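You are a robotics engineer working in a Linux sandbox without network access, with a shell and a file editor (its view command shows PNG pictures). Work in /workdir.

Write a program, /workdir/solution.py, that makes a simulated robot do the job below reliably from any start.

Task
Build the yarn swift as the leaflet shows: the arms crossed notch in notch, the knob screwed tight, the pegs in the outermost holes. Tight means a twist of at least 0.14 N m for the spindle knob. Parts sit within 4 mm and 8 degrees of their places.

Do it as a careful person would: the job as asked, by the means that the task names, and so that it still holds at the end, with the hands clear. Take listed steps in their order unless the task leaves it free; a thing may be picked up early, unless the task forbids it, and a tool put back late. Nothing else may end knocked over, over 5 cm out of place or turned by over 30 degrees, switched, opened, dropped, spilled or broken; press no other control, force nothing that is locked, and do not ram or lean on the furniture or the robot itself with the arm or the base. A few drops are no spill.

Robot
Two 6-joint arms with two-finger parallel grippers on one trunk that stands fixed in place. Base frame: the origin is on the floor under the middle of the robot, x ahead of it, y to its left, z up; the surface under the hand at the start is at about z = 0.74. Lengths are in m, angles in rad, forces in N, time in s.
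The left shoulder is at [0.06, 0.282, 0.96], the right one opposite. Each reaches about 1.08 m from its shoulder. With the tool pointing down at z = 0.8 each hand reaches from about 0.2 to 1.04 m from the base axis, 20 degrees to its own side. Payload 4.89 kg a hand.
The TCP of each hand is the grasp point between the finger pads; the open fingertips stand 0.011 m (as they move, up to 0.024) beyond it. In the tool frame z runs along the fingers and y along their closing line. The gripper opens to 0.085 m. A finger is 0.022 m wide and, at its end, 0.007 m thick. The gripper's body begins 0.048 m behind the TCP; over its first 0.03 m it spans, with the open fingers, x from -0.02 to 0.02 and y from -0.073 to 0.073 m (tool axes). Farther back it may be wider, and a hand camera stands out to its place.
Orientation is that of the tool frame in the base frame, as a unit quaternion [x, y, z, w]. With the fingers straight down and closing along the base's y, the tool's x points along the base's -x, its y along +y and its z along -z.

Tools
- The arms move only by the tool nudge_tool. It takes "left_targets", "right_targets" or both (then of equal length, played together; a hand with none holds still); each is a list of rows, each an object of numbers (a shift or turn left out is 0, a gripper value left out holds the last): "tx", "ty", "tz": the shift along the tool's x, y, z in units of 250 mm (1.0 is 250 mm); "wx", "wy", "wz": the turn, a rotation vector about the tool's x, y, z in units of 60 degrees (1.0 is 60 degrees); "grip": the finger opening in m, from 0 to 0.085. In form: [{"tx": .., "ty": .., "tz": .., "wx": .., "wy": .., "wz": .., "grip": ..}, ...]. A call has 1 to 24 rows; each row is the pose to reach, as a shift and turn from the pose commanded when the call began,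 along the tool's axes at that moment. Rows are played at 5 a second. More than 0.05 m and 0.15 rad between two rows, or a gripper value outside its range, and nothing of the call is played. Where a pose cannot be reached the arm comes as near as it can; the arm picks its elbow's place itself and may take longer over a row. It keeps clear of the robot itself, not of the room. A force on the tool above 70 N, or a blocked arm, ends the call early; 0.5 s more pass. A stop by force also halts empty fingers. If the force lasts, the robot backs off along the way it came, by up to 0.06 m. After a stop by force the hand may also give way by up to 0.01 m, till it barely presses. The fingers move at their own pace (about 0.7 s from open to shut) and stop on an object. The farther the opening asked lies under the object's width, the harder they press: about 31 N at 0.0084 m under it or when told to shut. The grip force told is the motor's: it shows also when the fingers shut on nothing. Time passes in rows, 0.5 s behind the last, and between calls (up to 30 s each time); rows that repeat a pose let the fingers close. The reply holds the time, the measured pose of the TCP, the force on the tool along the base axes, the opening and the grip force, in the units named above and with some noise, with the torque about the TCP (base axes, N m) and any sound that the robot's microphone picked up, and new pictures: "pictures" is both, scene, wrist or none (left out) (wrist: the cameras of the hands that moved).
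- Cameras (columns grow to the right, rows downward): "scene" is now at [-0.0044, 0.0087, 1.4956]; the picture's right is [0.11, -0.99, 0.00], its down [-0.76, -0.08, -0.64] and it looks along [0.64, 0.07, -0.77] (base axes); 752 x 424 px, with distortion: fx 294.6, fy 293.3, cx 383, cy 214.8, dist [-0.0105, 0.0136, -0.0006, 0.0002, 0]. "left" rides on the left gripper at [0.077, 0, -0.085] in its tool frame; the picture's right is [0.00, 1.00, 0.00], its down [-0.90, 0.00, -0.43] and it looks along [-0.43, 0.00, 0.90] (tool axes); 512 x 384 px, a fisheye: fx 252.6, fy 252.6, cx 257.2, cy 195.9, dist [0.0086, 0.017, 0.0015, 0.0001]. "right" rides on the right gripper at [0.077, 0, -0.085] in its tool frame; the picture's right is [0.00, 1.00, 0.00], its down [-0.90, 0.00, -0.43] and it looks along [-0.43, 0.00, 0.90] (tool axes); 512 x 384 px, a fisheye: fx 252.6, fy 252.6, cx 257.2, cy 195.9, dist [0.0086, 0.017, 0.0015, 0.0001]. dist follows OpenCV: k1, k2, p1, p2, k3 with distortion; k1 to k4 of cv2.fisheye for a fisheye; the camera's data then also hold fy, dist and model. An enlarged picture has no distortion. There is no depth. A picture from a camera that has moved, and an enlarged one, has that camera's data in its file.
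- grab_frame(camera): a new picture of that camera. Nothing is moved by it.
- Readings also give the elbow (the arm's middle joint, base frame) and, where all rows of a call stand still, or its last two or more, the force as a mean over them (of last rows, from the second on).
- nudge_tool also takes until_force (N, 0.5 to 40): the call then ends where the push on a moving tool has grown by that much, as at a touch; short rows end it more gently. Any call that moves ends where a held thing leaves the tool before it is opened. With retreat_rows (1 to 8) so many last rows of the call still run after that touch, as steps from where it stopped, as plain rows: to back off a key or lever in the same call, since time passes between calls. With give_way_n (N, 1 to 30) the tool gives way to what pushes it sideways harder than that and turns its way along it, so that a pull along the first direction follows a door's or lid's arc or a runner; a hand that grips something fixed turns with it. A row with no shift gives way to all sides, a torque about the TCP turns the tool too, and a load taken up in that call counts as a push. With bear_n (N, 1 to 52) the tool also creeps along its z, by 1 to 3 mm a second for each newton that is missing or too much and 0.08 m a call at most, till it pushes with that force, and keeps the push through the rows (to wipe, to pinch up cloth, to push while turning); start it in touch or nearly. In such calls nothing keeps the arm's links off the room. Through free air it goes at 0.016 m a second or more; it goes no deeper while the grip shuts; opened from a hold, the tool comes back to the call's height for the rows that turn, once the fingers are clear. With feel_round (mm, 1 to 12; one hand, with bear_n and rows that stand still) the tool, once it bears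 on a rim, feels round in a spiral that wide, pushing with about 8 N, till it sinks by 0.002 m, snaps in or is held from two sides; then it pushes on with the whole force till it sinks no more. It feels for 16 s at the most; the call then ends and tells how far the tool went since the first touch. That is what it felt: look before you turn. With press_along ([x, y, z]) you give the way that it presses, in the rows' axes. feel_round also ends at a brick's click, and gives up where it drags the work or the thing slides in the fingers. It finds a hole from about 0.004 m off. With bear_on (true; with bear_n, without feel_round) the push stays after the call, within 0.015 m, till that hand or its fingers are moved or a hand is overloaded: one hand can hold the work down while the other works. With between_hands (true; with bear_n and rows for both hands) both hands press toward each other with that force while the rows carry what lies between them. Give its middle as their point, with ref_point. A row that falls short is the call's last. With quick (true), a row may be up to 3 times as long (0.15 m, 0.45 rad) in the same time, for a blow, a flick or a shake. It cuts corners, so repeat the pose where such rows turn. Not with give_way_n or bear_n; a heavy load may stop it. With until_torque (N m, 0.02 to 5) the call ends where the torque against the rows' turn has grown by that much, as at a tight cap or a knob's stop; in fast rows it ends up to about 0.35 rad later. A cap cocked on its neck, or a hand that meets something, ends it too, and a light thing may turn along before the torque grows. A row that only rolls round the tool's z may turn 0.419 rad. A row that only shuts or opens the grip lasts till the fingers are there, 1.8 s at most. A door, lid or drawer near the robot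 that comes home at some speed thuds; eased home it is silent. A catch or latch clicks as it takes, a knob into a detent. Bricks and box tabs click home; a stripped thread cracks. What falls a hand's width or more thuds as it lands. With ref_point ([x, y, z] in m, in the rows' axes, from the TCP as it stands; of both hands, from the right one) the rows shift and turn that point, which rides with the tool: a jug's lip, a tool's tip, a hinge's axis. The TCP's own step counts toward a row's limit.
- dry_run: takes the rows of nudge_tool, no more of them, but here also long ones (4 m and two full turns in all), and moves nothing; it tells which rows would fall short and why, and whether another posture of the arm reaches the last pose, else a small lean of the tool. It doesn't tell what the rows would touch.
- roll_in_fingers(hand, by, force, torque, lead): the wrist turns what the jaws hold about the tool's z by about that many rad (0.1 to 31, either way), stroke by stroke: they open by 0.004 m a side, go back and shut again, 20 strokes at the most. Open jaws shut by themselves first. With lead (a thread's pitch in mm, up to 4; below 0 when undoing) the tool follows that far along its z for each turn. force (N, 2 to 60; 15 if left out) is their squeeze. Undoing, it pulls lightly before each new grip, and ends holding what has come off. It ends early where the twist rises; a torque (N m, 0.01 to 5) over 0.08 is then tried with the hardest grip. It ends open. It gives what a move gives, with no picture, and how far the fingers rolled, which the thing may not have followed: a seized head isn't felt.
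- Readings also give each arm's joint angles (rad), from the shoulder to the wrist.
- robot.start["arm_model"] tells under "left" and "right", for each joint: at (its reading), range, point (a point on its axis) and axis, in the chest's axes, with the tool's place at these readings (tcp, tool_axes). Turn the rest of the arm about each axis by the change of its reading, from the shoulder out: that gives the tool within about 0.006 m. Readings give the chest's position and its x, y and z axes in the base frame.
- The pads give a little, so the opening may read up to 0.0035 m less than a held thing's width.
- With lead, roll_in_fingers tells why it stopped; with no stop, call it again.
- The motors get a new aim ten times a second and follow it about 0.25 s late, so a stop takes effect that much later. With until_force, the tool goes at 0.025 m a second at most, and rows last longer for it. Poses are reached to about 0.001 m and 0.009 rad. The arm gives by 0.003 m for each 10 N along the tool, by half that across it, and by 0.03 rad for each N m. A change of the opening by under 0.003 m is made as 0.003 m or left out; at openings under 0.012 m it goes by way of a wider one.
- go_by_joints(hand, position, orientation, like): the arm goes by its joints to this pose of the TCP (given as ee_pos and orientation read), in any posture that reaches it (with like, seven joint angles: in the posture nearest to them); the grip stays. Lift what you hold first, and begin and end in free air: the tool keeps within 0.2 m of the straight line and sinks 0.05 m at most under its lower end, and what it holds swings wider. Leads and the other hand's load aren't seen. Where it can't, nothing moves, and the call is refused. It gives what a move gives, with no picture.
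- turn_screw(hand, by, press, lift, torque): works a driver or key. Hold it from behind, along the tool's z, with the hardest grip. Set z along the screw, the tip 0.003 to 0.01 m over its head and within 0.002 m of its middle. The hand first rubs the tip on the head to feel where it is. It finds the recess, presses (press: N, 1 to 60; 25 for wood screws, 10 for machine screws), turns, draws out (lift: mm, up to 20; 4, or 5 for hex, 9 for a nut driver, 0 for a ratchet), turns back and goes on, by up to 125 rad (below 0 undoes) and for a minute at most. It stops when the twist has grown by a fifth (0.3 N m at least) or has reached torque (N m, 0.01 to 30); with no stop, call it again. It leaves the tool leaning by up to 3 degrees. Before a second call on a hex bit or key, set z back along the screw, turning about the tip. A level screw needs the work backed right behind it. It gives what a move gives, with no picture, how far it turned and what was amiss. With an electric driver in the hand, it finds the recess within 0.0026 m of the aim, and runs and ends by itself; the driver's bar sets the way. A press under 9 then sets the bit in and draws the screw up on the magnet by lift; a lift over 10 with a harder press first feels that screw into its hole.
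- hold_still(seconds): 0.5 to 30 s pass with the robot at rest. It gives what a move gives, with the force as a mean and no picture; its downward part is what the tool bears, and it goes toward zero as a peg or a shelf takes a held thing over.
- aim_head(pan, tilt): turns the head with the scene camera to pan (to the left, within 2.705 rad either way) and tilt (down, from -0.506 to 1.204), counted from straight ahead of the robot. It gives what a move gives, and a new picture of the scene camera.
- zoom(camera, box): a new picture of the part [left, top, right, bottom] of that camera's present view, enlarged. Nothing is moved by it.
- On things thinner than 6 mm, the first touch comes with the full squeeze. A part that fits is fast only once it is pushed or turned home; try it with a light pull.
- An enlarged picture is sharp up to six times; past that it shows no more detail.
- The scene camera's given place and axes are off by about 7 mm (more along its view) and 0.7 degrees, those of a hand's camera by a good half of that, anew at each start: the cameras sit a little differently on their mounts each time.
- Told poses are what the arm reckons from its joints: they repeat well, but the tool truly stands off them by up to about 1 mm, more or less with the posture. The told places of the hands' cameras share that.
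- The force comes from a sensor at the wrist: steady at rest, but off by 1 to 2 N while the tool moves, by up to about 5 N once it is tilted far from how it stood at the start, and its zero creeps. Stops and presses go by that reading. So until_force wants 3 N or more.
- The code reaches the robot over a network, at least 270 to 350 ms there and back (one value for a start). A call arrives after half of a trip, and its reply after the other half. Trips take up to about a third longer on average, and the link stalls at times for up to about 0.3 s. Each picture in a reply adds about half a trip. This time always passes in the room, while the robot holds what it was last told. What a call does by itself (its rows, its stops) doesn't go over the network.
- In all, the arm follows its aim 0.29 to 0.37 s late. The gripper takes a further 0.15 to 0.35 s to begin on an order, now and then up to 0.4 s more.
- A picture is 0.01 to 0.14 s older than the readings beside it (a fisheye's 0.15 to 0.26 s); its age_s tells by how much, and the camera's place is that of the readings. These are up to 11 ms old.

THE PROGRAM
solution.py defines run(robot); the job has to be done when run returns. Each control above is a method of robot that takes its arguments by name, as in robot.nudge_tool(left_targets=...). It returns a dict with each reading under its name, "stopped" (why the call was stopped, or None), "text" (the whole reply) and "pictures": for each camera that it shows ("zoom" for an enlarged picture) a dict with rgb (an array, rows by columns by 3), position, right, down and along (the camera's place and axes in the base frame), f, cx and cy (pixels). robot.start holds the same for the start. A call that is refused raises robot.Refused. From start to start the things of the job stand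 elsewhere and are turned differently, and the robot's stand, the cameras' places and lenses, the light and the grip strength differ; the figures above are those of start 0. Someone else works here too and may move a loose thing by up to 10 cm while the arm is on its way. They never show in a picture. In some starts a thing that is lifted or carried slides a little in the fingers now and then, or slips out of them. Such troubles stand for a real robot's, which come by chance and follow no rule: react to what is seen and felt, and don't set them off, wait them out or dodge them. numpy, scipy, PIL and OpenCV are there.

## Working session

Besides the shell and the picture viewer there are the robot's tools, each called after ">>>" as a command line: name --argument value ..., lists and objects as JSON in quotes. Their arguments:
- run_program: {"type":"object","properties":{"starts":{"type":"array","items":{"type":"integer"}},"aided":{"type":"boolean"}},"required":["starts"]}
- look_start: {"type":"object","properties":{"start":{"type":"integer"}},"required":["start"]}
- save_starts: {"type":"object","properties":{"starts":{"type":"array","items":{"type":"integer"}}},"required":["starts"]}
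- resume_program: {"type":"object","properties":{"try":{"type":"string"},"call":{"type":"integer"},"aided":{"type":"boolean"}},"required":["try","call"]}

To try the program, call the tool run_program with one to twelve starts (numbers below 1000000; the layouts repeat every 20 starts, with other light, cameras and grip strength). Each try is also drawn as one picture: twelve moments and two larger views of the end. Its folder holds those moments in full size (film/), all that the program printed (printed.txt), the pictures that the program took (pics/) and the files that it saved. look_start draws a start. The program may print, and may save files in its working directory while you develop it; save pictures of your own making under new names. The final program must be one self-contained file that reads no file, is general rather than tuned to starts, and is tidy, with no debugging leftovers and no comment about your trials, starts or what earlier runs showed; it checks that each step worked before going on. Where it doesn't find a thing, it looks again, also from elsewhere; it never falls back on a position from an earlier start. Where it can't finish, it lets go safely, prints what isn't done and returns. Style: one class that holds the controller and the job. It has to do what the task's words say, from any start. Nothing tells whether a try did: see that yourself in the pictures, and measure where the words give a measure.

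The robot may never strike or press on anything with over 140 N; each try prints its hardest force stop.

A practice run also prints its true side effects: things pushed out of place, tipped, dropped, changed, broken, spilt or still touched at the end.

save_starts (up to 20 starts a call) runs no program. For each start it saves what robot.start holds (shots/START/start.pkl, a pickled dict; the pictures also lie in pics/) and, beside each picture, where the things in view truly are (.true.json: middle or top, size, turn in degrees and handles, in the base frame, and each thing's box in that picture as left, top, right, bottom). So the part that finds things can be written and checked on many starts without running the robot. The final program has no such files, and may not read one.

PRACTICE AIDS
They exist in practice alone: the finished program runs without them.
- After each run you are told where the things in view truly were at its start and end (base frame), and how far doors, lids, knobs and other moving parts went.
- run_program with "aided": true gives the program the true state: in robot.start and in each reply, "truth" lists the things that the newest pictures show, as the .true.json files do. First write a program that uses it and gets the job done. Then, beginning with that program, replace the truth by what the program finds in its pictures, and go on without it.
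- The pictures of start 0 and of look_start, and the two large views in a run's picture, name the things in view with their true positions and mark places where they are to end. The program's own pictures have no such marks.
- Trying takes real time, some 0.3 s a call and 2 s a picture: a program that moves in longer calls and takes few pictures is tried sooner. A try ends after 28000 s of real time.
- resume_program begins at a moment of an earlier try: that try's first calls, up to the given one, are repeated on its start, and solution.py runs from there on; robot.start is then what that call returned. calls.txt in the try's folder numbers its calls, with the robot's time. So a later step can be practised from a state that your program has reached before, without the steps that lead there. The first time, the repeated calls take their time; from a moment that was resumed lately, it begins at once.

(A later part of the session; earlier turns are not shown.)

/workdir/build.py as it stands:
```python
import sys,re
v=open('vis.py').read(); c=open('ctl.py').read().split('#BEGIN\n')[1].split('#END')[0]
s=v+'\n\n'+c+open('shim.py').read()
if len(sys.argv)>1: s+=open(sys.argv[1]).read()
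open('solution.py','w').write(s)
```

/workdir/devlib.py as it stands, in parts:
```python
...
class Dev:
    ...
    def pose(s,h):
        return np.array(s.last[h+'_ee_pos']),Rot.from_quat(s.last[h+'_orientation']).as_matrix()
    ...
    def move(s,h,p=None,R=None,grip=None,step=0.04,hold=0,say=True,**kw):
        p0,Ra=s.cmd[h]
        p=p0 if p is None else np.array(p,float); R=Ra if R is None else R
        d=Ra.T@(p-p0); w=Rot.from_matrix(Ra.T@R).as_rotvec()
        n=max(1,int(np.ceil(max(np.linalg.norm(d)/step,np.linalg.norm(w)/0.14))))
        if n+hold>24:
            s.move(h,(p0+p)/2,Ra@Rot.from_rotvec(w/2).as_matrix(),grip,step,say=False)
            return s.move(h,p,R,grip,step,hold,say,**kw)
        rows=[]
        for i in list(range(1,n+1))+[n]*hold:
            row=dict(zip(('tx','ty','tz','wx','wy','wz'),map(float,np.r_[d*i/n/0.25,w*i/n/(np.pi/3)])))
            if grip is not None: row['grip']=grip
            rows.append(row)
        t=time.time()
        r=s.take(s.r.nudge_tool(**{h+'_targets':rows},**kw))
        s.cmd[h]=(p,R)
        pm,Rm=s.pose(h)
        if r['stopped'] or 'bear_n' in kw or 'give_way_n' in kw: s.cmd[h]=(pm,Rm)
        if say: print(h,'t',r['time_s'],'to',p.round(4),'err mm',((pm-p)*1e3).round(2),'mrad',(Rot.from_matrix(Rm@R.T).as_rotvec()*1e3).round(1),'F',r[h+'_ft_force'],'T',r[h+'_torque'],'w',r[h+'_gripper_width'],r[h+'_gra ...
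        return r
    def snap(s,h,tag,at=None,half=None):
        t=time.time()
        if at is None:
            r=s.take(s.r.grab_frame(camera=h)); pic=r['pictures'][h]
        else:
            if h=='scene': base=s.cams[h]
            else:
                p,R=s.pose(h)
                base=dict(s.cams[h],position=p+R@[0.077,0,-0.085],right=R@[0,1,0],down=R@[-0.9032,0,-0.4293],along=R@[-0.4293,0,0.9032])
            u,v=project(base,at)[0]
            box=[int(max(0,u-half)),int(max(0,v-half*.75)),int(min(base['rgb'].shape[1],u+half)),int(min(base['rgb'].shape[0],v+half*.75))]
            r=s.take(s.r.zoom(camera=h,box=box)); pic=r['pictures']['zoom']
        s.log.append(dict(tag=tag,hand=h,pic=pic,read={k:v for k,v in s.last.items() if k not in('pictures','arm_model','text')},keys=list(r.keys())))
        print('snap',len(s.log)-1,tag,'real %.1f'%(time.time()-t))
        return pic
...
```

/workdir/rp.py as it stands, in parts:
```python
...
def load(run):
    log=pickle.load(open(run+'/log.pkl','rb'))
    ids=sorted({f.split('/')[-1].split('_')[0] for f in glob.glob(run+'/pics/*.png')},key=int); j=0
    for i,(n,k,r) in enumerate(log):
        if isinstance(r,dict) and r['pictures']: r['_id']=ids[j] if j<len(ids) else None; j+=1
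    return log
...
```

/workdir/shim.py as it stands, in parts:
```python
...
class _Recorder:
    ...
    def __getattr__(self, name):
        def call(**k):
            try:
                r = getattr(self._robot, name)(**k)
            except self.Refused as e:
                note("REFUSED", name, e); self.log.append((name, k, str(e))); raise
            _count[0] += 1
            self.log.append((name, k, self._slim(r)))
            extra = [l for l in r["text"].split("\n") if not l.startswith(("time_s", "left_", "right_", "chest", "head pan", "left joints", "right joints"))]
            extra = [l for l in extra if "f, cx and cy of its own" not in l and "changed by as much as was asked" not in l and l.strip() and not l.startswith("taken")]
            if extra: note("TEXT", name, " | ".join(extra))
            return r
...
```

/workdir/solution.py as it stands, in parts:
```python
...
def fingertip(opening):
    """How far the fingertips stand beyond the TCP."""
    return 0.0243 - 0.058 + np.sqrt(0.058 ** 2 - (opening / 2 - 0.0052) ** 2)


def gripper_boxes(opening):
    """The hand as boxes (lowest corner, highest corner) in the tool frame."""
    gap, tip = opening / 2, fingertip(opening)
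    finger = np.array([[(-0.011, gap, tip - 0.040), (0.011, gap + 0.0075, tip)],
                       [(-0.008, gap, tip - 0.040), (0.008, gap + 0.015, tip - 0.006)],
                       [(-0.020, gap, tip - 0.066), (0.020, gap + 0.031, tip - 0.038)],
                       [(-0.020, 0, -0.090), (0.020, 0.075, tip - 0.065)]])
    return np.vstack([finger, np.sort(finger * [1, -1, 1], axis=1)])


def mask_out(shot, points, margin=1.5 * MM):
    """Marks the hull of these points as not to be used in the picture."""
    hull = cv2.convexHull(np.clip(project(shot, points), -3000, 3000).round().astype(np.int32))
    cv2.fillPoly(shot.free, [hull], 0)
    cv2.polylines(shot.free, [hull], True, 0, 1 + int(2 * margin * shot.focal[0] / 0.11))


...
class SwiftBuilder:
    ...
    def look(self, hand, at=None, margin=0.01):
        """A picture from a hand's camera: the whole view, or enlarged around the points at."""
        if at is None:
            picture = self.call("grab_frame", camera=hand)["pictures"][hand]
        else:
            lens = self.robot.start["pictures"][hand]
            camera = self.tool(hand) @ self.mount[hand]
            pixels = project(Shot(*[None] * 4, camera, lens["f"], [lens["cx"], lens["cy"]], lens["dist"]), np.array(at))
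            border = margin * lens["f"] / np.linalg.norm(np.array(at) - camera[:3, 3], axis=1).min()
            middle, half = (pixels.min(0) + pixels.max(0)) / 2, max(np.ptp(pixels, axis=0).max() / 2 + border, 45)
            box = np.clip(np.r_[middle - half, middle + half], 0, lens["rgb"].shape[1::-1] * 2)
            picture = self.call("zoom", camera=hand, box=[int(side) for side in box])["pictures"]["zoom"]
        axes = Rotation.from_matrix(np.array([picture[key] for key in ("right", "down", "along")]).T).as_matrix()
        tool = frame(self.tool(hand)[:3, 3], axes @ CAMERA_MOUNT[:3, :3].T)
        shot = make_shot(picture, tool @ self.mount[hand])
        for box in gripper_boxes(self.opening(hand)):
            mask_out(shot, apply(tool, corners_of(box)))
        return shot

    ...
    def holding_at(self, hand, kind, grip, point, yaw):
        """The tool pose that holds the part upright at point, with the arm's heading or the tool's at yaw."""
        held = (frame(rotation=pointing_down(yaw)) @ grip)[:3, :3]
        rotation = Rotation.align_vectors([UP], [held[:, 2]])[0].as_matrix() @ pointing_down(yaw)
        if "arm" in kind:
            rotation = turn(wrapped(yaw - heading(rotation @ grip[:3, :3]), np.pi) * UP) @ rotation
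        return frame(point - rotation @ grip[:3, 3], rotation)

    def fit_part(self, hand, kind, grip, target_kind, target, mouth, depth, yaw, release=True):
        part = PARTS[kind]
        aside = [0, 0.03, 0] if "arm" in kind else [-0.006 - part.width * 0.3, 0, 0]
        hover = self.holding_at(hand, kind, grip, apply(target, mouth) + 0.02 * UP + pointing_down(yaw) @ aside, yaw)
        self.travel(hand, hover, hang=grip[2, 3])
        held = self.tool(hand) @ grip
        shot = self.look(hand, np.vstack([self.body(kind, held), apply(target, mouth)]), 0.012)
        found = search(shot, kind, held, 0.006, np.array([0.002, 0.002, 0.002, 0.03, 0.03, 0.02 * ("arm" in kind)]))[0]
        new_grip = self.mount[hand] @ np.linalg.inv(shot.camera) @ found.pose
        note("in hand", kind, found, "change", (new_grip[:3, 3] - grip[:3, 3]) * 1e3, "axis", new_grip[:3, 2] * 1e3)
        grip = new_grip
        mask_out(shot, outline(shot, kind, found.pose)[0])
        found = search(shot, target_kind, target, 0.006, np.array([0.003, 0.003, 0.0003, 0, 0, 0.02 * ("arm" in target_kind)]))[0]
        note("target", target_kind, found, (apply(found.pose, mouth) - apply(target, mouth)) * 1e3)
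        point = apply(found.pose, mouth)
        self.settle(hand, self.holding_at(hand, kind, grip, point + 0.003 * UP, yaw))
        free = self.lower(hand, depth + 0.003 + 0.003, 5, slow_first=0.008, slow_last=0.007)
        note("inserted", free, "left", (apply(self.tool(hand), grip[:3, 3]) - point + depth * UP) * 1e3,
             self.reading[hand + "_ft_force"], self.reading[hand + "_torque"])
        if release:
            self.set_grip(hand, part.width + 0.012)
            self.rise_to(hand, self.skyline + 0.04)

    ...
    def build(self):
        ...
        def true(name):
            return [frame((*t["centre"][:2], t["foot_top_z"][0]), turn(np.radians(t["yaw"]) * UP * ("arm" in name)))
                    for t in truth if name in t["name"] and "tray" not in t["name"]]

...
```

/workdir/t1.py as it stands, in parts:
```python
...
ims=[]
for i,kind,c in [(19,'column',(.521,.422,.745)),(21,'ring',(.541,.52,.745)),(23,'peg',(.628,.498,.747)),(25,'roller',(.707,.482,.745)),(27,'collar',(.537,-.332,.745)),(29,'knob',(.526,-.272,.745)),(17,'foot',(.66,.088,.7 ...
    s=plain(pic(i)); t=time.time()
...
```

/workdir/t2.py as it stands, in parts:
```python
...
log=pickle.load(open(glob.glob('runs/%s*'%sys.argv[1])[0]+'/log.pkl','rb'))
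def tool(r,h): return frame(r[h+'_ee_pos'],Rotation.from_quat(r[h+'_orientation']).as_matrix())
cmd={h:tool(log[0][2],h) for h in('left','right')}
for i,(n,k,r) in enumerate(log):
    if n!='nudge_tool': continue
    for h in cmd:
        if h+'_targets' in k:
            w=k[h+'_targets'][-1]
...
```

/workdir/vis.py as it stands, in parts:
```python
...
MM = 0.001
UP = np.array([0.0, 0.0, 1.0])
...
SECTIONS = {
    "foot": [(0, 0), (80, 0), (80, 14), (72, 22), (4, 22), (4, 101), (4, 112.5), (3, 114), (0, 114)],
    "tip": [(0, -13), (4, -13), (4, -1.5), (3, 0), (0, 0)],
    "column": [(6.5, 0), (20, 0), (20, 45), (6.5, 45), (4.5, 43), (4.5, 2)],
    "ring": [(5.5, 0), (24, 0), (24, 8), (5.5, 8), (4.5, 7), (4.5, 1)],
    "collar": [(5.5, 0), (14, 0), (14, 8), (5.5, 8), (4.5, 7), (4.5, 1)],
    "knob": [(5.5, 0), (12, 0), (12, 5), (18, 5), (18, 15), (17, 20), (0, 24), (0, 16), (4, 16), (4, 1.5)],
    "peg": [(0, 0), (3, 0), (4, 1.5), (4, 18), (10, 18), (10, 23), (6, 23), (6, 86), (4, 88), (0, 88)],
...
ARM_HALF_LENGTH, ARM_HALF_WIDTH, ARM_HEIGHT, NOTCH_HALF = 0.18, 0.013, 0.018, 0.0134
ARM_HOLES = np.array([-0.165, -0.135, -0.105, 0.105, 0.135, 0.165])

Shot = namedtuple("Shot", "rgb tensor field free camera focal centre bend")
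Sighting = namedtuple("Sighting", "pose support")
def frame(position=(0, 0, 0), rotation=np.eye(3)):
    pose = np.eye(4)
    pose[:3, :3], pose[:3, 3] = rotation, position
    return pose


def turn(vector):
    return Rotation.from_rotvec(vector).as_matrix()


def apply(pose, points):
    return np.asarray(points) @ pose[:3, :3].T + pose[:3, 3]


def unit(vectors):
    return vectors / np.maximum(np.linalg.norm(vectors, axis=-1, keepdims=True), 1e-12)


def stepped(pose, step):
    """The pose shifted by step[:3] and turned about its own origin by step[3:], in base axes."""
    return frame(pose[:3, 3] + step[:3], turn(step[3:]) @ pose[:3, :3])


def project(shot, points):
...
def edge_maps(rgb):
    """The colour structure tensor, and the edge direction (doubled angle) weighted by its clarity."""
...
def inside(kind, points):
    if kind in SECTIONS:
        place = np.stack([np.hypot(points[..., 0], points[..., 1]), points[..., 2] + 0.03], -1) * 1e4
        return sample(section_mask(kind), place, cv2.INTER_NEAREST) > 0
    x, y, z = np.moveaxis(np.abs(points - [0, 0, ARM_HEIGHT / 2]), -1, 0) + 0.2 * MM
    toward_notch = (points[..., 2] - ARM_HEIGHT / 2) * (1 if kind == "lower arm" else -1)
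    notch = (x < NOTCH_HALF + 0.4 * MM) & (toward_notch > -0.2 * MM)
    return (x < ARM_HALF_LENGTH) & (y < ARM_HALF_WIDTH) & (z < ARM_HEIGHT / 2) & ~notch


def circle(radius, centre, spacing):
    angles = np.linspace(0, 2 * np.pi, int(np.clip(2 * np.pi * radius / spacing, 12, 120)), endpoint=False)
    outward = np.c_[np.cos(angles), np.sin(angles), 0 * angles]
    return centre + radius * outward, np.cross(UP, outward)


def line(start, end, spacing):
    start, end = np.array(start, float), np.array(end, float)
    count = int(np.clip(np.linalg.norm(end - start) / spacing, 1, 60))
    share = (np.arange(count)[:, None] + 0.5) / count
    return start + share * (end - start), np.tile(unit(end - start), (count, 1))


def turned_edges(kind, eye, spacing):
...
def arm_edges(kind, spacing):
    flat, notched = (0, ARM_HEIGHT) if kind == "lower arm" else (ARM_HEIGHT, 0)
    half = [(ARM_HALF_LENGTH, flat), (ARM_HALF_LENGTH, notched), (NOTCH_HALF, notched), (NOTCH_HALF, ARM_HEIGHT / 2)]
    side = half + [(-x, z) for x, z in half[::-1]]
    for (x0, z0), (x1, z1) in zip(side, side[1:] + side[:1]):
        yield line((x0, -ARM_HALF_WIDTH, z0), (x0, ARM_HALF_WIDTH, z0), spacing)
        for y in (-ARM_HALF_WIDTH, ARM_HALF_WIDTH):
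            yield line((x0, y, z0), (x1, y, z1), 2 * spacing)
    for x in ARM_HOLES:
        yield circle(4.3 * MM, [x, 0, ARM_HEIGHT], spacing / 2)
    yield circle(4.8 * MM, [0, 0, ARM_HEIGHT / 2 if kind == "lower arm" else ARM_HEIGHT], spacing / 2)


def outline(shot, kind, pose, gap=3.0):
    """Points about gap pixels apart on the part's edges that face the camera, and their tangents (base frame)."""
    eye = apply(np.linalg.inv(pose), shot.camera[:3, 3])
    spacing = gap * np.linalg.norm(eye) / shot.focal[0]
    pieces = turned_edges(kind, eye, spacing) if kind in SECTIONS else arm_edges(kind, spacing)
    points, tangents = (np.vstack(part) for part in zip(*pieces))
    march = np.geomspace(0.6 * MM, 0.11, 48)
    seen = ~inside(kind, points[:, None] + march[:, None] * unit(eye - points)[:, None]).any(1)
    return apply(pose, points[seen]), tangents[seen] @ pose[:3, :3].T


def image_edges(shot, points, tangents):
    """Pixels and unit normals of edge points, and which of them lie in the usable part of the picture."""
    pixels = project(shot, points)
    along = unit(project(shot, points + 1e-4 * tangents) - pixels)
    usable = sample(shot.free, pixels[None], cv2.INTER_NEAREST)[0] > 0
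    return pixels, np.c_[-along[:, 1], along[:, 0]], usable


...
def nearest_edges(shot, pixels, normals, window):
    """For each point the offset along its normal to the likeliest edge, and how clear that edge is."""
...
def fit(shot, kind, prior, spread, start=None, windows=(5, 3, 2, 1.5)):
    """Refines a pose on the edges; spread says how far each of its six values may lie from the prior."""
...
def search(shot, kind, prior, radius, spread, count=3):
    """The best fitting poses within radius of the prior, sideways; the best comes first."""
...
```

View /workdir/tmp/b.png

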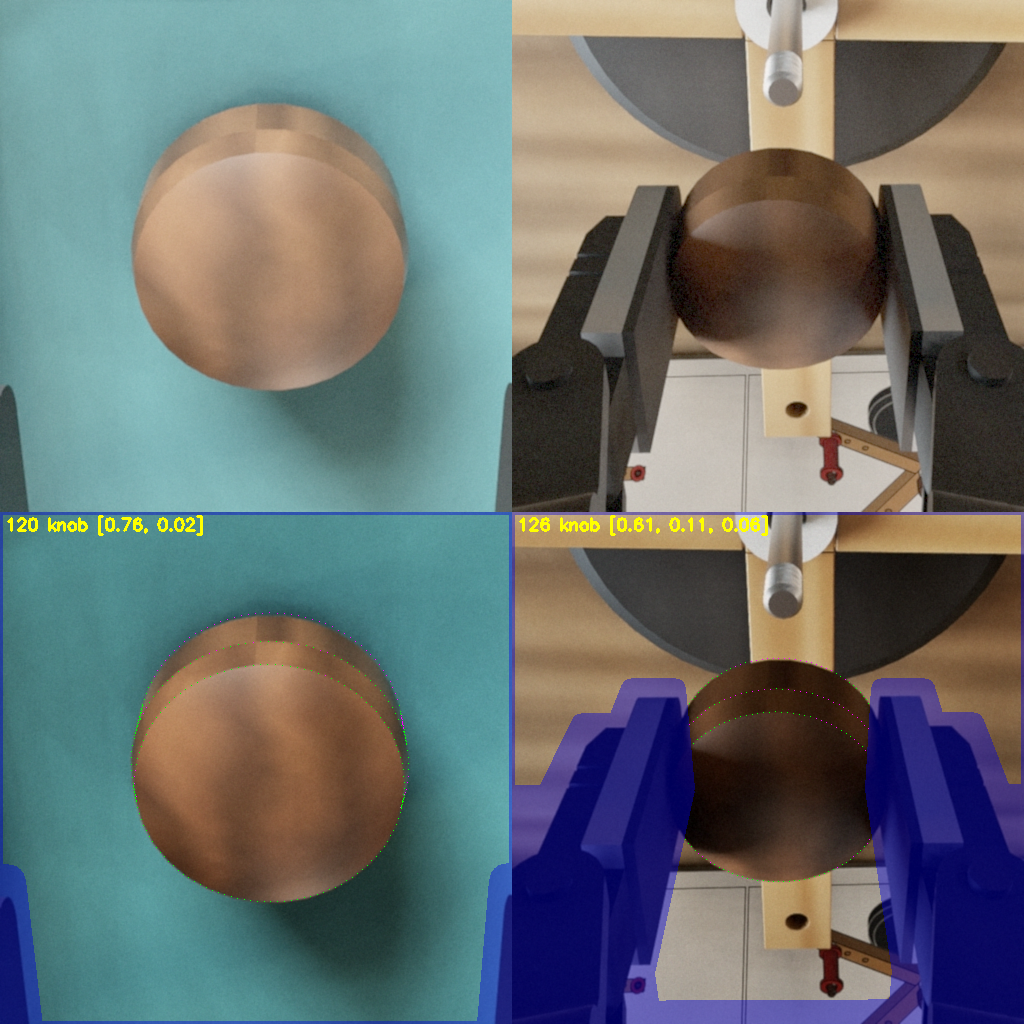

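```bash
cd /workdir; cat > t3.py <<'E'
import pickle
from vis import *
np.set_printoptions(precision=2,suppress=True,linewidth=170)
out=pickle.load(open('tmp/out.pkl','rb'))
o=[o for o in out if o['kind']=='knob'][0]
shot=Shot(*o['shot']); pose=o['found'][0][0]
print(pose[:3,3]*1e3, shot.camera[:3,3]*1e3)
eye=shot.camera[:3,3]-pose[:3,3]
for r,z,full in [(17,20,1),(18,15,0),(18,5,0)]:
    P,T=circle(r*MM,pose[:3,3]+z*MM*UP,0.5*MM)
    if not full:
        k=unit(P[:,:2]-pose[:2,3])@unit(eye[:2])>0.45; P,T=P[k],T[k]
    px,n,u=image_edges(shot,P,T); off,c=nearest_edges(shot,px,n,4); tg=px+off[:,None]*n
    ang=np.arctan2(*(P-pose[:3,3])[:,1::-1].T)
    for cx,cy in [(525.7,-272.1),(525.2,-272.4)]:
        def res(v):
            Q=np.c_[cx+v[0]*np.cos(ang)+(v[2] if full else 0),cy+v[0]*np.sin(ang),745+v[1]+0*ang]*MM
            return ((project(shot,Q)-tg)*n).sum(1)*c
        s=least_squares(lambda v:np.r_[res(v),v[2]*100],[r,z,0],loss='soft_l1',f_scale=.3)
        print(r,z,cx,cy,s.x,np.abs(s.fun).mean())
E
python3 t3.py
```

```text
[ 525.21 -272.45  744.36] [ 522.11 -347.66  902.17]
17 20 525.7 -272.1 [17.1  18.74 -0.45] 0.652708417281145
17 20 525.2 -272.4 [17.03 19.3   0.  ] 0.2722803295721206
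18 15 525.7 -272.1 [18.21 13.93  0.  ] 1.376077286256919
18 15 525.2 -272.4 [18.01 14.23  0.  ] 0.2436923850498923
18 5 525.7 -272.1 [17.51  3.12  0.  ] 1.4558386226147741
18 5 525.2 -272.4 [17.95  5.18  0.  ] 0.21459537211156182
```

```bash
cd /workdir; cp vis.py tmp/vis_old.py; cp ctl.py tmp/ctl_old.py; python3 - <<'E'
s=open('vis.py').read()
s=s.replace("(12, 0), (12, 5), (18, 5), (18, 15)","(12, 0), (12, 6), (18, 6), (18, 15)")
s=s.replace('''    x, y, z = np.moveaxis(np.abs(points - [0, 0, ARM_HEIGHT / 2]), -1, 0) + 0.2 * MM
''','''    if kind == "arm end":
        return inside("upper arm", points + OUTER_HOLE)
    x, y, z = np.moveaxis(np.abs(points - [0, 0, ARM_HEIGHT / 2]), -1, 0) + 0.2 * MM
''')
s=s.replace('''ARM_HOLES = np.array([-0.165, -0.135, -0.105, 0.105, 0.135, 0.165])
''','''ARM_HOLES = np.array([-0.165, -0.135, -0.105, 0.105, 0.135, 0.165])
OUTER_HOLE = np.array([ARM_HOLES[-1], 0, ARM_HEIGHT])
''')
s=s.replace('''    points, tangents = (np.vstack(part) for part in zip(*pieces))
''','''    points, tangents = (np.vstack(part) for part in zip(*pieces))
    if kind == "arm end":
        near = points[:, 0] > OUTER_HOLE[0] - 0.04
        points, tangents = points[near] - OUTER_HOLE, tangents[near]
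''')
s=s.replace('''    for x in ARM_HOLES:
        yield circle(4.3 * MM, [x, 0, ARM_HEIGHT], spacing / 2)''','''    for x in ARM_HOLES:
        yield circle(4.3 * MM, [x, 0, ARM_HEIGHT], spacing / 2)''')
s=s.replace('''    count = int(np.clip(np.linalg.norm(end - start) / spacing, 1, 60))''','''    count = int(np.clip(np.linalg.norm(end - start) / spacing, 1, 120))''')
open('vis.py','w').write(s)
E
cat > ctl.py <<'E'
from vis import *
#BEGIN
SIDES = {"left": 1, "right": -1}
TOOL_DOWN = np.diag([-1.0, 1.0, -1.0])
CAMERA_MOUNT = frame((0.077, 0, -0.085), Rotation.from_matrix(
    [[0, -0.9027, -0.4302], [1, 0, 0], [0, -0.4302, 0.9027]]).as_matrix())
WIDE_OPEN = 0.085
FOOT_HEIGHT, SPINDLE_HEIGHT, TRAY_FLOOR = 0.022, 0.114, 0.005
Part = namedtuple("Part", "width height hold level")
PARTS = {
    "column": Part(0.040, 0.045, 0.022, 0.022),
    "ring": Part(0.048, 0.008, 0.0015, 0.067),
    "lower arm": Part(0.026, 0.018, 0.002, 0.075),
    "upper arm": Part(0.026, 0.018, 0.002, 0.075),
    "collar": Part(0.028, 0.008, 0.0015, 0.093),
    "knob": Part(0.036, 0.024, 0.004, 0.101),
    "peg": Part(0.012, 0.088, 0.060, 0.075),
    "roller": Part(0.032, 0.054, 0.036, 0.098),
}
Loose = namedtuple("Loose", "kind pose")


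def pointing_down(yaw=0.0, lean=(0, 0)):
    return turn(yaw * UP) @ turn([*lean, 0]) @ TOOL_DOWN


def heading(pose):
    return np.arctan2(pose[1, 0], pose[0, 0])


def wrapped(angle, period=2 * np.pi):
    return (angle + period / 2) % period - period / 2


def step_between(start, goal):
    """The shift and turn, along the start's own axes, that lead to the goal."""
    change = np.linalg.inv(start) @ goal
    return np.r_[change[:3, 3], Rotation.from_matrix(change[:3, :3]).as_rotvec()]


def raised(pose, height):
    return frame(height * UP) @ pose


def leeway(sideways, height, tilt=0.0, yaw=0.0):
    return np.array([sideways, sideways, height, tilt, tilt, yaw])


def fingertip(opening):
    """How far the fingertips stand beyond the TCP."""
    return 0.0243 - 0.058 + np.sqrt(0.058 ** 2 - (opening / 2 - 0.0052) ** 2)


def gripper_boxes(opening):
    """The hand as boxes (lowest corner, highest corner) in the tool frame."""
    gap, tip = opening / 2, fingertip(opening)
    finger = np.array([[(-0.011, gap, tip - 0.040), (0.011, gap + 0.0075, tip)],
                       [(-0.008, gap, tip - 0.040), (0.008, gap + 0.015, tip - 0.006)],
                       [(-0.020, gap, tip - 0.066), (0.020, gap + 0.031, tip - 0.038)],
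                       [(-0.020, 0, -0.090), (0.020, 0.075, tip - 0.065)]])
    return np.vstack([finger, np.sort(finger * [1, -1, 1], axis=1)])


def clearance(tool, opening, points):
    """The least distance between the hand and these points."""
    boxes = np.vstack([gripper_boxes(opening), [[(-0.062, -0.04, -0.2), (0.105, 0.04, -0.074)]]])
    local = apply(np.linalg.inv(tool), points)[:, None]
    return np.linalg.norm(np.maximum(np.maximum(boxes[:, 0] - local, local - boxes[:, 1]), 0), axis=2).min()


def corners_of(box):
    return np.stack(np.meshgrid(*np.transpose(box)), -1).reshape(-1, 3)


def filled(box, spacing=0.004):
    axes = [np.linspace(low, high, 2 + int((high - low) / spacing)) for low, high in np.transpose(box)]
    return np.stack(np.meshgrid(*axes), -1).reshape(-1, 3)


@lru_cache(None)
def surface(kind):
    """Points all over the part, in its own frame."""
    if kind not in SECTIONS:
        return filled([(-ARM_HALF_LENGTH, -ARM_HALF_WIDTH, 0), (ARM_HALF_LENGTH, ARM_HALF_WIDTH, ARM_HEIGHT)], 0.006)
    corners = np.array(SECTIONS[kind]) * MM
    profile = np.vstack([corners, *(line((r0, 0, z0), (r1, 0, z1), 0.005)[0][:, ::2]
                                    for (r0, z0), (r1, z1) in zip(corners, corners[1:]))])
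    return np.vstack([circle(radius, height * UP, 0.004)[0] for radius, height in profile])


def body(kind, pose):
    """The points by which a close picture of the part is framed."""
    points = surface(kind)
    return apply(pose, points[np.abs(points[:, 0]) < 0.045] if "arm" in kind else points)


def mask_out(shot, points, margin=1.5 * MM):
    """Marks the hull of these points as not to be used in the picture."""
    hull = cv2.convexHull(np.clip(project(shot, points), -3000, 3000).round().astype(np.int32))
    cv2.fillPoly(shot.free, [hull], 0)
    cv2.polylines(shot.free, [hull], True, 0, 1 + int(2 * margin * shot.focal[0] / 0.11))


def make_shot(picture, camera):
    rgb = picture["rgb"]
    centre = np.array([picture["cx"], picture["cy"]])
    bend = np.array(picture["dist"]) if picture.get("model") == "fisheye" else None
    free = np.zeros(rgb.shape[:2], np.uint8)
    free[3:-3, 3:-3] = 1
    if bend is not None:
        rows, columns = np.indices(free.shape)
        free[np.hypot(columns - centre[0], rows - centre[1]) > 1.1 * picture["f"]] = 0
    focal = np.array([picture["f"], picture.get("fy", picture["f"])])
    return Shot(rgb, *edge_maps(rgb), free, camera, focal, centre, bend)


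def picture_axes(picture):
    return Rotation.from_matrix(np.array([picture[key] for key in ("right", "down", "along")]).T).as_matrix()


def best_of(sightings):
    return max(sightings, key=lambda seen: seen.support)


class SwiftBuilder:
    def __init__(self, robot):
        self.robot = robot
        self.reading = dict(robot.start)
        self.aim = {hand: self.tool(hand) for hand in SIDES}
        self.mount = {hand: CAMERA_MOUNT for hand in SIDES}
        self.foot = None
        self.cross = np.pi / 2
        self.skyline = SPINDLE_HEIGHT
        self.loose = []
        self.fixtures = np.zeros((0, 3))

    # ---- moving

    def call(self, control, **arguments):
        reply = getattr(self.robot, control)(**arguments)
        self.reading.update(reply)
        return reply

    def tool(self, hand):
        rotation = Rotation.from_quat(self.reading[hand + "_orientation"]).as_matrix()
        return frame(self.reading[hand + "_ee_pos"], rotation)

    def opening(self, hand):
        return self.reading[hand + "_gripper_width"]

    def play(self, hand, steps, grip=None, **options):
        """Plays rows (shifts and turns along the tool's axes); True if they ended at the touch that was asked for."""
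        rows = [dict(zip(("tx", "ty", "tz", "wx", "wy", "wz"), np.r_[step[:3] / 0.25, step[3:] * 3 / np.pi].tolist()))
                for step in steps]
        if grip is not None:
            rows = [dict(row, grip=float(grip)) for row in rows]
        stopped = self.call("nudge_tool", **{hand + "_targets": rows}, **options)["stopped"]
        aim, tool = self.aim[hand] @ frame(steps[-1][:3], turn(steps[-1][3:])), self.tool(hand)
        touched = stopped is not None and "as much as was asked" in stopped
        if touched:
            way = unit(aim[:3, 3] - self.aim[hand][:3, 3])
            aim[:3, 3] += way * (way @ (tool[:3, 3] - aim[:3, 3]))
        lag = step_between(aim, tool)
        if stopped and not touched or np.linalg.norm(lag[:3]) > 0.005 or np.linalg.norm(lag[3:]) > 0.02:
            note("resync", lag * 1e3)
            aim = tool
        self.aim[hand] = aim
        if stopped and not touched:
            raise RuntimeError(stopped)
        return touched

    def move(self, hand, goal, grip=None):
        step = step_between(self.aim[hand], goal)
        count = int(np.ceil(1.5 * max(np.linalg.norm(step[:3]) / 0.045, np.linalg.norm(step[3:]) / 0.14, 0.1)))
        if count > 23:
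            self.move(hand, self.aim[hand] @ frame(step[:3] / 2, turn(step[3:] / 2)), grip)
            return self.move(hand, goal, grip)
        share = np.append(np.arange(1, count + 1) / count, 1)
        self.play(hand, (share ** 2 * (3 - 2 * share))[:, None] * step, grip)
        miss = self.tool(hand)[:3, 3] - goal[:3, 3]
        if np.linalg.norm(miss) > 0.01:
            raise RuntimeError("the arm fell short of a pose")
        self.aim[hand][:3, 3] += 0.5 * (self.tool(hand)[:3, 3] - self.aim[hand][:3, 3])

    def rise(self, hand, hang=0.025):
        """Lifts the hand till what hangs under it clears everything on the bench; gives that height."""
        height = self.foot[2] + self.skyline + hang + 0.012
        if height > self.aim[hand][2, 3] + 2 * MM:
            self.move(hand, raised(self.aim[hand], height - self.aim[hand][2, 3]))
        return height

    def travel(self, hand, goal, grip=None, hang=0.025):
        over = raised(goal, max(self.rise(hand, hang) - goal[2, 3], 0))
        self.move(hand, over, grip)
        if over[2, 3] > goal[2, 3]:
            self.move(hand, goal)

    def lower(self, hand, depth, force=5.0, slow_first=0.0, slow_last=0.005):
        """Lowers the hand by depth or to a touch, slowly over the first and the last stretch; True if it touched."""
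        slow_first, slow_last = min(slow_first, depth / 2), min(slow_last, depth / 2)
        marks = np.unique(np.r_[np.arange(MM, slow_first, MM), np.linspace(slow_first, depth - slow_last, 5)[1:],
                                depth - np.arange(0, slow_last, MM)])
        return self.play(hand, marks[:, None] * np.r_[-self.aim[hand][2, :3], 0, 0, 0], until_force=force)

    def set_grip(self, hand, opening):
        self.play(hand, np.zeros((2, 6)), opening)

    def park(self, hand):
        goal = frame(self.foot + [-0.05, SIDES[hand] * 0.38, 0.28], pointing_down())
        if np.linalg.norm(step_between(self.aim[hand], goal)) > 0.03:
            self.travel(hand, goal)

    def make_room(self, hand):
        self.park("left" if hand == "right" else "right")

    # ---- looking

    def look(self, hand, at=None, margin=0.01):
        """A picture from a hand's camera: the whole view, or enlarged around the points at."""
        if at is None:
            picture = self.call("grab_frame", camera=hand)["pictures"][hand]
        else:
            lens = self.robot.start["pictures"][hand]
            camera = self.tool(hand) @ self.mount[hand]
            pixels = project(Shot(*[None] * 4, camera, lens["f"], [lens["cx"], lens["cy"]], lens["dist"]), at)
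            border = margin * lens["f"] / np.linalg.norm(at - camera[:3, 3], axis=1).min()
            middle, half = (pixels.min(0) + pixels.max(0)) / 2, max(np.ptp(pixels, axis=0).max() / 2 + border, 45)
            box = np.clip(np.r_[middle - half, middle + half], 0, lens["rgb"].shape[1::-1] * 2)
            picture = self.call("zoom", camera=hand, box=[int(side) for side in box])["pictures"]["zoom"]
        tool = frame(self.tool(hand)[:3, 3], picture_axes(picture) @ CAMERA_MOUNT[:3, :3].T)
        shot = make_shot(picture, tool @ self.mount[hand])
        for box in gripper_boxes(self.opening(hand)):
            mask_out(shot, apply(tool, corners_of(box)))
        return shot

    def calibrate(self, hand):
        """Finds how the hand's camera sits on its mount, and where the foot stands, from several views of the foot."""
        views = [(0, (0, 0), 0), (0, (0, 0.4), 0.015), (0, (0, -0.4), -0.015), (1.4, (0, 0), 0.03),
                 (0, (0.35, 0), 0), (0, (-0.35, 0), 0), (-1.4, (0, 0), -0.03)]
        marks = np.array([FOOT_HEIGHT * UP, SPINDLE_HEIGHT * UP])
        self.make_room(hand)
        shots, foot, mount = [], self.foot, self.mount[hand]
        for yaw, lean, aside in views:
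            rotation = pointing_down(yaw, lean)
            self.travel(hand, frame(foot + marks[1] - rotation @ [0.015, aside, 0.055], rotation), WIDE_OPEN)
            shots.append(self.look(hand, apply(frame(foot), surface("foot")), 0.012 if shots else 0.03))
            if len(shots) == 1:
                foot = best_of(search(shots[0], "foot", frame(foot + rise * UP), 0.05, leeway(0.02, 0.02, 0.02))[0]
                               for rise in (-0.007, 0, 0.007)).pose[:3, 3]
        tools = [shot.camera @ np.linalg.inv(mount) for shot in shots]

        def misses(values):
            errors = [apply(tool @ stepped(CAMERA_MOUNT, values[:6]), points) - values[6:] - marks
                      for tool, points in zip(tools, seen)]
            return np.r_[np.ravel(errors) / (0.3 * MM), values[:6] / np.repeat([0.005, 0.008], 3)]

        for radius, rises in ((0.015, (-0.006, 0, 0.006)), (0.003, (0,))):
            seen = []
            for tool, shot in zip(tools, shots):
                shot = shot._replace(camera=tool @ mount)
                found = best_of(search(shot, "foot", frame(foot + rise * UP), radius, leeway(0.02, 0.02, 0.02), 2)[0]
                                for rise in rises)
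                seen.append(apply(np.linalg.inv(shot.camera) @ found.pose, marks))
                note("cal", found)
            solved = least_squares(misses, np.r_[np.zeros(6), foot], loss="soft_l1", x_scale=MM)
            mount, foot = stepped(CAMERA_MOUNT, solved.x[:6]), solved.x[6:]
            note("mount", solved.x * 1e3, np.abs(solved.fun[:-6] * 0.3).reshape(-1, 6).max(1))
        self.mount[hand], self.foot = mount, foot

    # ---- picking up

    def grasp_pose(self, kind, pose, yaw):
        part, rotation = PARTS[kind], pointing_down(yaw)
        offset = -0.035 * rotation[:, 0] if "arm" in kind else 0
        return frame(pose[:3, 3] + offset + (part.hold + fingertip(part.width)) * UP, rotation)

    def grasp_yaw(self, thing):
        if "arm" in thing.kind:
            return -np.pi / 2 + wrapped(heading(thing.pose) + np.pi / 2, np.pi)
        others = np.vstack([self.fixtures, *(apply(other.pose, surface(other.kind))
                                             for other in self.loose if other is not thing)])
        others = others[np.linalg.norm(others[:, :2] - thing.pose[:2, 3], axis=1) < 0.14]
        if not len(others):
            return 0.0
        yaws = np.radians(np.arange(-110, 111, 5))
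        room = np.array([clearance(self.grasp_pose(thing.kind, thing.pose, yaw), PARTS[thing.kind].width + 0.012, others)
                         for yaw in yaws])
        best = np.argmax(np.minimum(room, 0.012) - 0.001 * np.abs(yaws))
        note("room", thing.kind, np.degrees(yaws[best]), room[best] * 1e3)
        return yaws[best]

    def pick(self, hand, thing):
        kind, part = thing.kind, PARTS[thing.kind]
        yaw = self.grasp_yaw(thing)
        self.make_room(hand)
        self.travel(hand, raised(self.grasp_pose(kind, thing.pose, yaw), part.height - part.hold + 0.03), part.width + 0.012)
        found = search(self.look(hand, body(kind, thing.pose)), kind, thing.pose, 0.008,
                       leeway(0.005, 0.003, 0, 0.03 * ("arm" in kind)))[0]
        note("pick", kind, found, (found.pose[:3, 3] - thing.pose[:3, 3]) * 1e3)
        if found.support < 0.5:
            raise RuntimeError("the %s is not where it was" % kind)
        if "arm" in kind:
            yaw += wrapped(heading(found.pose) - yaw, np.pi)
        grasp = self.grasp_pose(kind, found.pose, yaw)
        self.move(hand, raised(grasp, part.height - part.hold + 0.004))
        touched = self.lower(hand, self.aim[hand][2, 3] - grasp[2, 3])
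        self.set_grip(hand, 0)
        note("gripped", touched, self.opening(hand), self.reading[hand + "_ft_force"], step_between(grasp, self.tool(hand)) * 1e3)
        self.loose = [other for other in self.loose if other is not thing]
        return np.linalg.inv(self.tool(hand)) @ found.pose

    # ---- putting in place

    def holding_at(self, kind, grip, point, yaw):
        """The tool pose that holds the part upright at point, with the arm's heading or the tool's at yaw."""
        held = pointing_down(yaw) @ grip[:3, :3]
        rotation = Rotation.align_vectors([UP], [held[:, 2]])[0].as_matrix() @ pointing_down(yaw)
        if "arm" in kind:
            rotation = turn(wrapped(yaw - heading(rotation @ grip[:3, :3]), np.pi) * UP) @ rotation
        return frame(point - rotation @ grip[:3, 3], rotation)

    def insert(self, hand, kind, grip, target_kind, target, mouth, depth, yaw):
        part = PARTS[kind]
        aside = [0, 0.03, 0] if "arm" in kind else [-0.006 - part.width * 0.3, 0, 0]
        hover = self.holding_at(kind, grip, apply(target, mouth) + 0.02 * UP + pointing_down(yaw) @ aside, yaw)
        self.travel(hand, hover, hang=grip[2, 3])
        held = self.tool(hand) @ grip
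        shot = self.look(hand, np.vstack([body(kind, held), apply(target, mouth)]), 0.015)
        found = search(shot, kind, held, 0.006, leeway(0.002, 0.002, 0.03, 0.02 * ("arm" in kind)))[0]
        new_grip = self.mount[hand] @ np.linalg.inv(shot.camera) @ found.pose
        note("in hand", kind, found, "change", step_between(grip, new_grip) * 1e3, "open", self.opening(hand))
        if found.support < 0.4:
            raise RuntimeError("the %s is not seen in the hand" % kind)
        grip = new_grip
        mask_out(shot, outline(shot, kind, found.pose)[0])
        found = search(shot, target_kind, target, 0.006,
                       leeway(0.003, 0.0003, 0.02 * (target_kind == "peg"), 0.02 * ("arm" in target_kind)))[0]
        note("target", target_kind, found, (apply(found.pose, mouth) - apply(target, mouth)) * 1e3)
        point = apply(found.pose, mouth)
        goal = self.holding_at(kind, grip, point + 0.003 * UP, yaw)
        self.move(hand, goal)
        note("over", (apply(self.tool(hand), grip[:3, 3]) - point) * 1e3)
        touched = self.lower(hand, depth + 0.003 + 0.003, 5, slow_first=0.008, slow_last=0.007)
        note("inserted", touched, "left", (apply(self.tool(hand), grip[:3, 3]) - point + depth * UP) * 1e3,
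             self.reading[hand + "_ft_force"], self.reading[hand + "_torque"])

    def release(self, hand, kind):
        self.set_grip(hand, PARTS[kind].width + 0.012)
        self.rise(hand)

    def inspect(self, hand, kind, seat):
        found = search(self.look(hand, body(kind, seat)), kind, seat, 0.004,
                       leeway(0.002, 0.002, 0.02, 0.05 * ("arm" in kind)))[0]
        note("inspect", kind, found, (found.pose[:3, 3] - seat[:3, 3]) * 1e3)
        return found

    def nearest(self, kind, point):
        return min((thing for thing in self.loose if thing.kind == kind),
                   key=lambda thing: np.linalg.norm(thing.pose[:3, 3] - point))

    def hand_for(self, thing):
        return "left" if thing.pose[1, 3] > self.foot[1] - 0.05 else "right"

    def tighten(self, hand):
        for _ in range(4):
            reply = self.call("roll_in_fingers", hand=hand, by=20.0, force=15.0, torque=0.2, lead=1.25)
            self.aim[hand] = self.tool(hand)
            note("rolled", self.tool(hand)[:3, 3] * 1e3, heading(self.tool(hand)), self.reading[hand + "_torque"], reply["stopped"])
            if reply["stopped"]:
                break

    def step(self, kind, seat, target_kind, target, mouth, yaw=0.0):
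        for attempt in range(3):
            thing = self.nearest(kind, seat[:3, 3])
            hand = self.hand_for(thing)
            try:
                grip = self.pick(hand, thing)
                self.insert(hand, kind, grip, target_kind, target, mouth, apply(target, mouth)[2] - seat[2, 3], yaw)
                break
            except RuntimeError as trouble:
                note("TROUBLE", kind, trouble)
                self.set_grip(hand, WIDE_OPEN)
                self.rise(hand, 0.1)
                self.look(hand)
                self.relocate(kind)
        if kind == "knob":
            self.tighten(hand)
        self.release(hand, kind)
        return self.inspect(hand, kind, seat)

    def relocate(self, kind):
        truth = self.call("grab_frame", camera="scene")["truth"]
        self.loose = []
        for t in truth:
            name = [k for k in PARTS if k.split()[-1] in t["name"].split()]
            if name and np.hypot(*(t["centre"][:2] - self.foot[:2])) > 0.02 and t["foot_top_z"][0] < 0.79:
                name = name[0] if len(name) == 1 else name[t["tilt"] > 90]
                if name == kind: note("true", t)
                self.loose.append(Loose(name, frame((*t["centre"][:2], t["foot_top_z"][0]), turn(np.radians(t["yaw"]) * UP * ("arm" in name)))))

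    def find_fixtures(self):
        pegs = [thing.pose[:3, 3] for thing in self.loose if thing.kind == "peg"]
        for index, first in enumerate(pegs):
            for second in pegs[:index]:
                if abs(np.linalg.norm(first - second) - 0.09) < 0.006:
                    middle, along = (first + second) / 2, first - second
                    rack = frame((*middle[:2], self.foot[2]), turn(np.arctan2(along[1], along[0]) * UP))
                    boxes = [[(-0.08, -0.015, 0), (0.08, 0.015, 0.025)]]
                    for side in (-1, 1):
                        boxes += [np.sort([(side * 0.116, -0.15, 0), (side * 0.12, 0.15, 0.023)], 0),
                                  np.sort([(-0.12, side * 0.146, 0), (0.12, side * 0.15, 0.023)], 0)]
                    self.fixtures = np.vstack([self.fixtures, *(apply(rack, filled(box)) for box in boxes)])

    def build(self):
        self.foot = np.array([[*t["centre"][:2], 0.74] for t in self.robot.start["truth"] if "foot" in t["name"]][0])
        for hand in ("right", "left"):
            self.calibrate(hand)
        self.park("left")
        self.relocate(None)
        self.find_fixtures()
        for kind in ("column", "ring", "lower arm", "upper arm", "collar", "knob"):
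            yaw = {"lower arm": -np.pi / 2, "upper arm": wrapped(self.cross + np.pi / 2, np.pi)}.get(kind, 0.0)
            seat = frame(self.foot + PARTS[kind].level * UP, turn(yaw * UP))
            found = self.step(kind, seat, "tip", frame(self.foot + SPINDLE_HEIGHT * UP), np.zeros(3), yaw)
            if kind == "lower arm":
                self.cross = heading(found.pose)
        self.travel("right", frame(self.foot + [0.03, 0, 0.22], pointing_down()), WIDE_OPEN)
        shot = self.look("right")
        arm = frame(self.foot + PARTS["upper arm"].level * UP)
        found = best_of(fit(shot, "upper arm", arm @ frame(rotation=turn(yaw * UP)), leeway(0.002, 0.002, 0, 0.05))
                        for yaw in np.radians(np.arange(-90, 90, 2)))
        note("cross", found)
        ends = [arm @ frame(rotation=turn((wrapped(heading(found.pose), np.pi / 2) + quarter * np.pi / 2) * UP)) @ frame(OUTER_HOLE)
                for quarter in (3, 0, 1, 2)]
        for end in ends:
            self.step("peg", raised(end, -ARM_HEIGHT), "arm end", end, np.zeros(3))
            self.skyline = PARTS["peg"].level + PARTS["peg"].height
        for end in ends[::-1]:
            self.step("roller", raised(end, 0.005), "peg", raised(end, -ARM_HEIGHT), PARTS["peg"].height * UP)
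        for hand in SIDES:
            self.park(hand)


def run(robot):
    SwiftBuilder(robot).build()
#END
def note(*a): pass
E
python3 - <<'E'
s=open('/workdir/vis.py').read()
s=s.replace('''    pieces = turned_edges(kind, eye, spacing) if kind in SECTIONS else arm_edges(kind, spacing)
''','''    pieces = turned_edges(kind, eye, spacing) if kind in SECTIONS else arm_edges(kind, spacing)
''')
open('/workdir/vis.py','w').write(s)
E
python3 build.py; python3 -c "import solution"
```

```text
(no output)
```

>>> run_program --starts '[1]' --aided true

```text
start 1: the program ran to its end; ended at 682 s after 243 calls; force stops 0; side effects: none; picture: runs/006_start1/film.png
truly, at the start (base frame, m): swift foot middle [0.56, -0.012, 0.797], turned -90.0 degrees; spindle column middle [0.412, 0.295, 0.767], turned -91.0 degrees; thrust ring middle [0.413, 0.395, 0.749], turned -91.0 degrees; nylon collar middle [0.536, -0.307, 0.749], turned 78.0 degrees; swift arm middle [0.361, -0.012, 0.762], turned -94.0 degrees; swift arm middle [0.41, -0.016, 0.762], turned -94.0 degrees; swift peg middle [0.503, 0.389, 0.791], turned -91.0 degrees; yarn roller middle [0.583, 0.388, 0.772], turned -91.0 degrees; swift peg middle [0.502, 0.299, 0.791], turned -91.0 degrees; yarn roller middle [0.582, 0.298, 0.772], turned -91.0 degrees; swift peg middle [0.494, -0.314, 0.791], turned -87.0 degrees; yarn roller middle [0.619, -0.343, 0.772], turned 103.0 degrees; swift peg middle [0.499, -0.404, 0.791], turned -87.0 degrees; yarn roller middle [0.551, -0.393, 0.772], turned 114.0 degrees; spindle knob middle [0.548, -0.453, 0.757], turned -39.0 degrees; spindle parts tray middle [0.503, 0.344, 0.751], turned -91.0 degrees
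truly, at the end (base frame, m): swift foot middle [0.56, -0.012, 0.797], turned -90.0 degrees; spindle column middle [0.56, -0.012, 0.784], turned -91.0 degrees; thrust ring middle [0.56, -0.012, 0.811], turned -91.0 degrees; nylon collar middle [0.56, -0.012, 0.837], turned 78.0 degrees; swift arm middle [0.56, -0.012, 0.824], turned -90.0 degrees; swift arm middle [0.56, -0.012, 0.824], turned 0.0 degrees; swift peg middle [0.559, 0.153, 0.861], turned -91.0 degrees; yarn roller middle [0.559, 0.152, 0.866], turned -91.0 degrees; swift peg middle [0.725, -0.011, 0.861], turned -91.0 degrees; yarn roller middle [0.396, -0.013, 0.866], turned -90.0 degrees; swift peg middle [0.562, -0.178, 0.861], turned -87.0 degrees; yarn roller middle [0.725, -0.01, 0.866], turned 104.0 degrees; swift peg middle [0.395, -0.014, 0.861], turned -86.0 degrees; yarn roller middle [0.562, -0.177, 0.866], turned 113.0 degrees; spindle knob middle [0.56, -0.012, 0.854], turned 53.0 degrees; spindle parts tray middle [0.503, 0.344, 0.751], turned -91.0 degrees
 [-0. -0.] h 0.0 s 0.82> [ 0.24 -0.67  1.32]
#191 gripped False 0.0317 [-0.1, 0.2, 0.0] [ 0.04 -0.03 -0.49 -4.    0.   -2.  ]
#194 in hand roller <[411.4  -12.5  924.46] ax [-0.77  6.14] h -0.0 s 0.84> change [ 0.1  -0.05  0.04 -4.92 -3.1   0.1 ] open 0.0317
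#194 target peg <[394.41 -13.36 816.16] ax [6.91 0.61] h -180.0 s 0.81> [ 0.18 -0.6  -0.  ]
#195 over [-0.07 -0.66  3.31]
#196 inserted False left [-0.17 -0.36 -2.29] [-0.2, 0.3, 0.1] [-0.06, -0.02, -0.01]
#199 inspect roller <[395.3  -13.28 840.13] ax [-0.88  1.32] h -180.0 s 0.65> [ 0.47 -0.57  0.96]
#199 room roller 0.0 41.81960665147473
#202 pick roller <[583.42 387.42 745.85] ax [-0. -0.] h -0.0 s 0.81> [ 0.42 -0.58  0.85]
#205 gripped False 0.0317 [0.3, 0.0, -0.1] [ 0.72  0.08 -0.57 -2.    6.   -2.  ]
#208 in hand roller <[575.73 152.   924.32] ax [-0.83  7.87] h -0.1 s 0.87> change [ 0.02 -0.05  0.58 -6.58 -1.15 -1.01] open 0.0317
#208 target peg <[558.61 152.12 816.16] ax [7.61 0.08] h 90.0 s 0.79> [-0.44 -0.28 -0.  ]
#209 over [ 0.8  -0.    3.36]
#210 inserted False left [-0.4  -0.1  -2.64] [0.0, 0.2, 0.3] [0.0, 0.02, 0.0]
#213 inspect roller <[559.04 151.7  840.18] ax [-1.52  0.29] h 90.0 s 0.70> [-0.67 -0.7   1.02]
#213 room roller 0.0 20.96030977391725
#217 pick roller <[ 618.42 -343.15  744.93] ax [-0. -0.] h 0.0 s 0.79> [-0.58 -0.15 -0.07]
#220 gripped False 0.0307 [-0.3, 0.9, 0.8] [ 0.02 -0.25 -0.09 -2.    0.    4.  ]
#223 in hand roller <[741.33 -13.25 925.05] ax [0.28 6.2 ] h -0.0 s 0.88> change [ 0.09 -0.38  0.22 -5.81 -1.19  0.09] open 0.0307
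#223 target peg <[724.55 -10.26 816.16] ax [5.55 0.22] h 0.0 s 0.80> [ 0.21  2.23 -0.01]
#224 over [-0.24 -0.22  2.79]
#225 inserted False left [ 0.28  0.18 -2.81] [0.4, 0.1, 1.2] [-0.03, 0.06, 0.0]
#228 inspect roller <[724.64  -9.9  838.84] ax [-0.44  0.3 ] h 0.0 s 0.75> [-0.2   2.58 -0.32]
#228 room roller 0.0 29.809167057845922
#231 pick roller <[ 551.43 -393.11  744.97] ax [-0. -0.] h -0.0 s 0.80> [ 0.43 -0.11 -0.03]
#234 gripped False 0.0291 [0.0, 0.5, 0.4] [-0.07  0.21 -0.15  2.   -4.    4.  ]
#237 in hand roller <[ 575.81 -177.09  923.89] ax [-0.56  3.11] h 0.0 s 0.87> change [ 0.17  0.16  0.13 -4.01 -2.12 -0.28] open 0.0291
#237 target peg <[ 560.66 -177.06  816.16] ax [6.8  0.82] h -90.0 s 0.79> [1.32 0.6  0.  ]
#238 over [ 0.64 -1.06  3.23]
#239 inserted False left [ 0.64 -0.06 -2.77] [0.1, 0.1, 1.7] [-0.04, 0.03, 0.01]
#242 inspect roller <[ 561.55 -176.73  839.05] ax [-0.97 -0.52] h -90.0 s 0.72> [ 1.6   0.86 -0.12]
real 990 cpu 15
```

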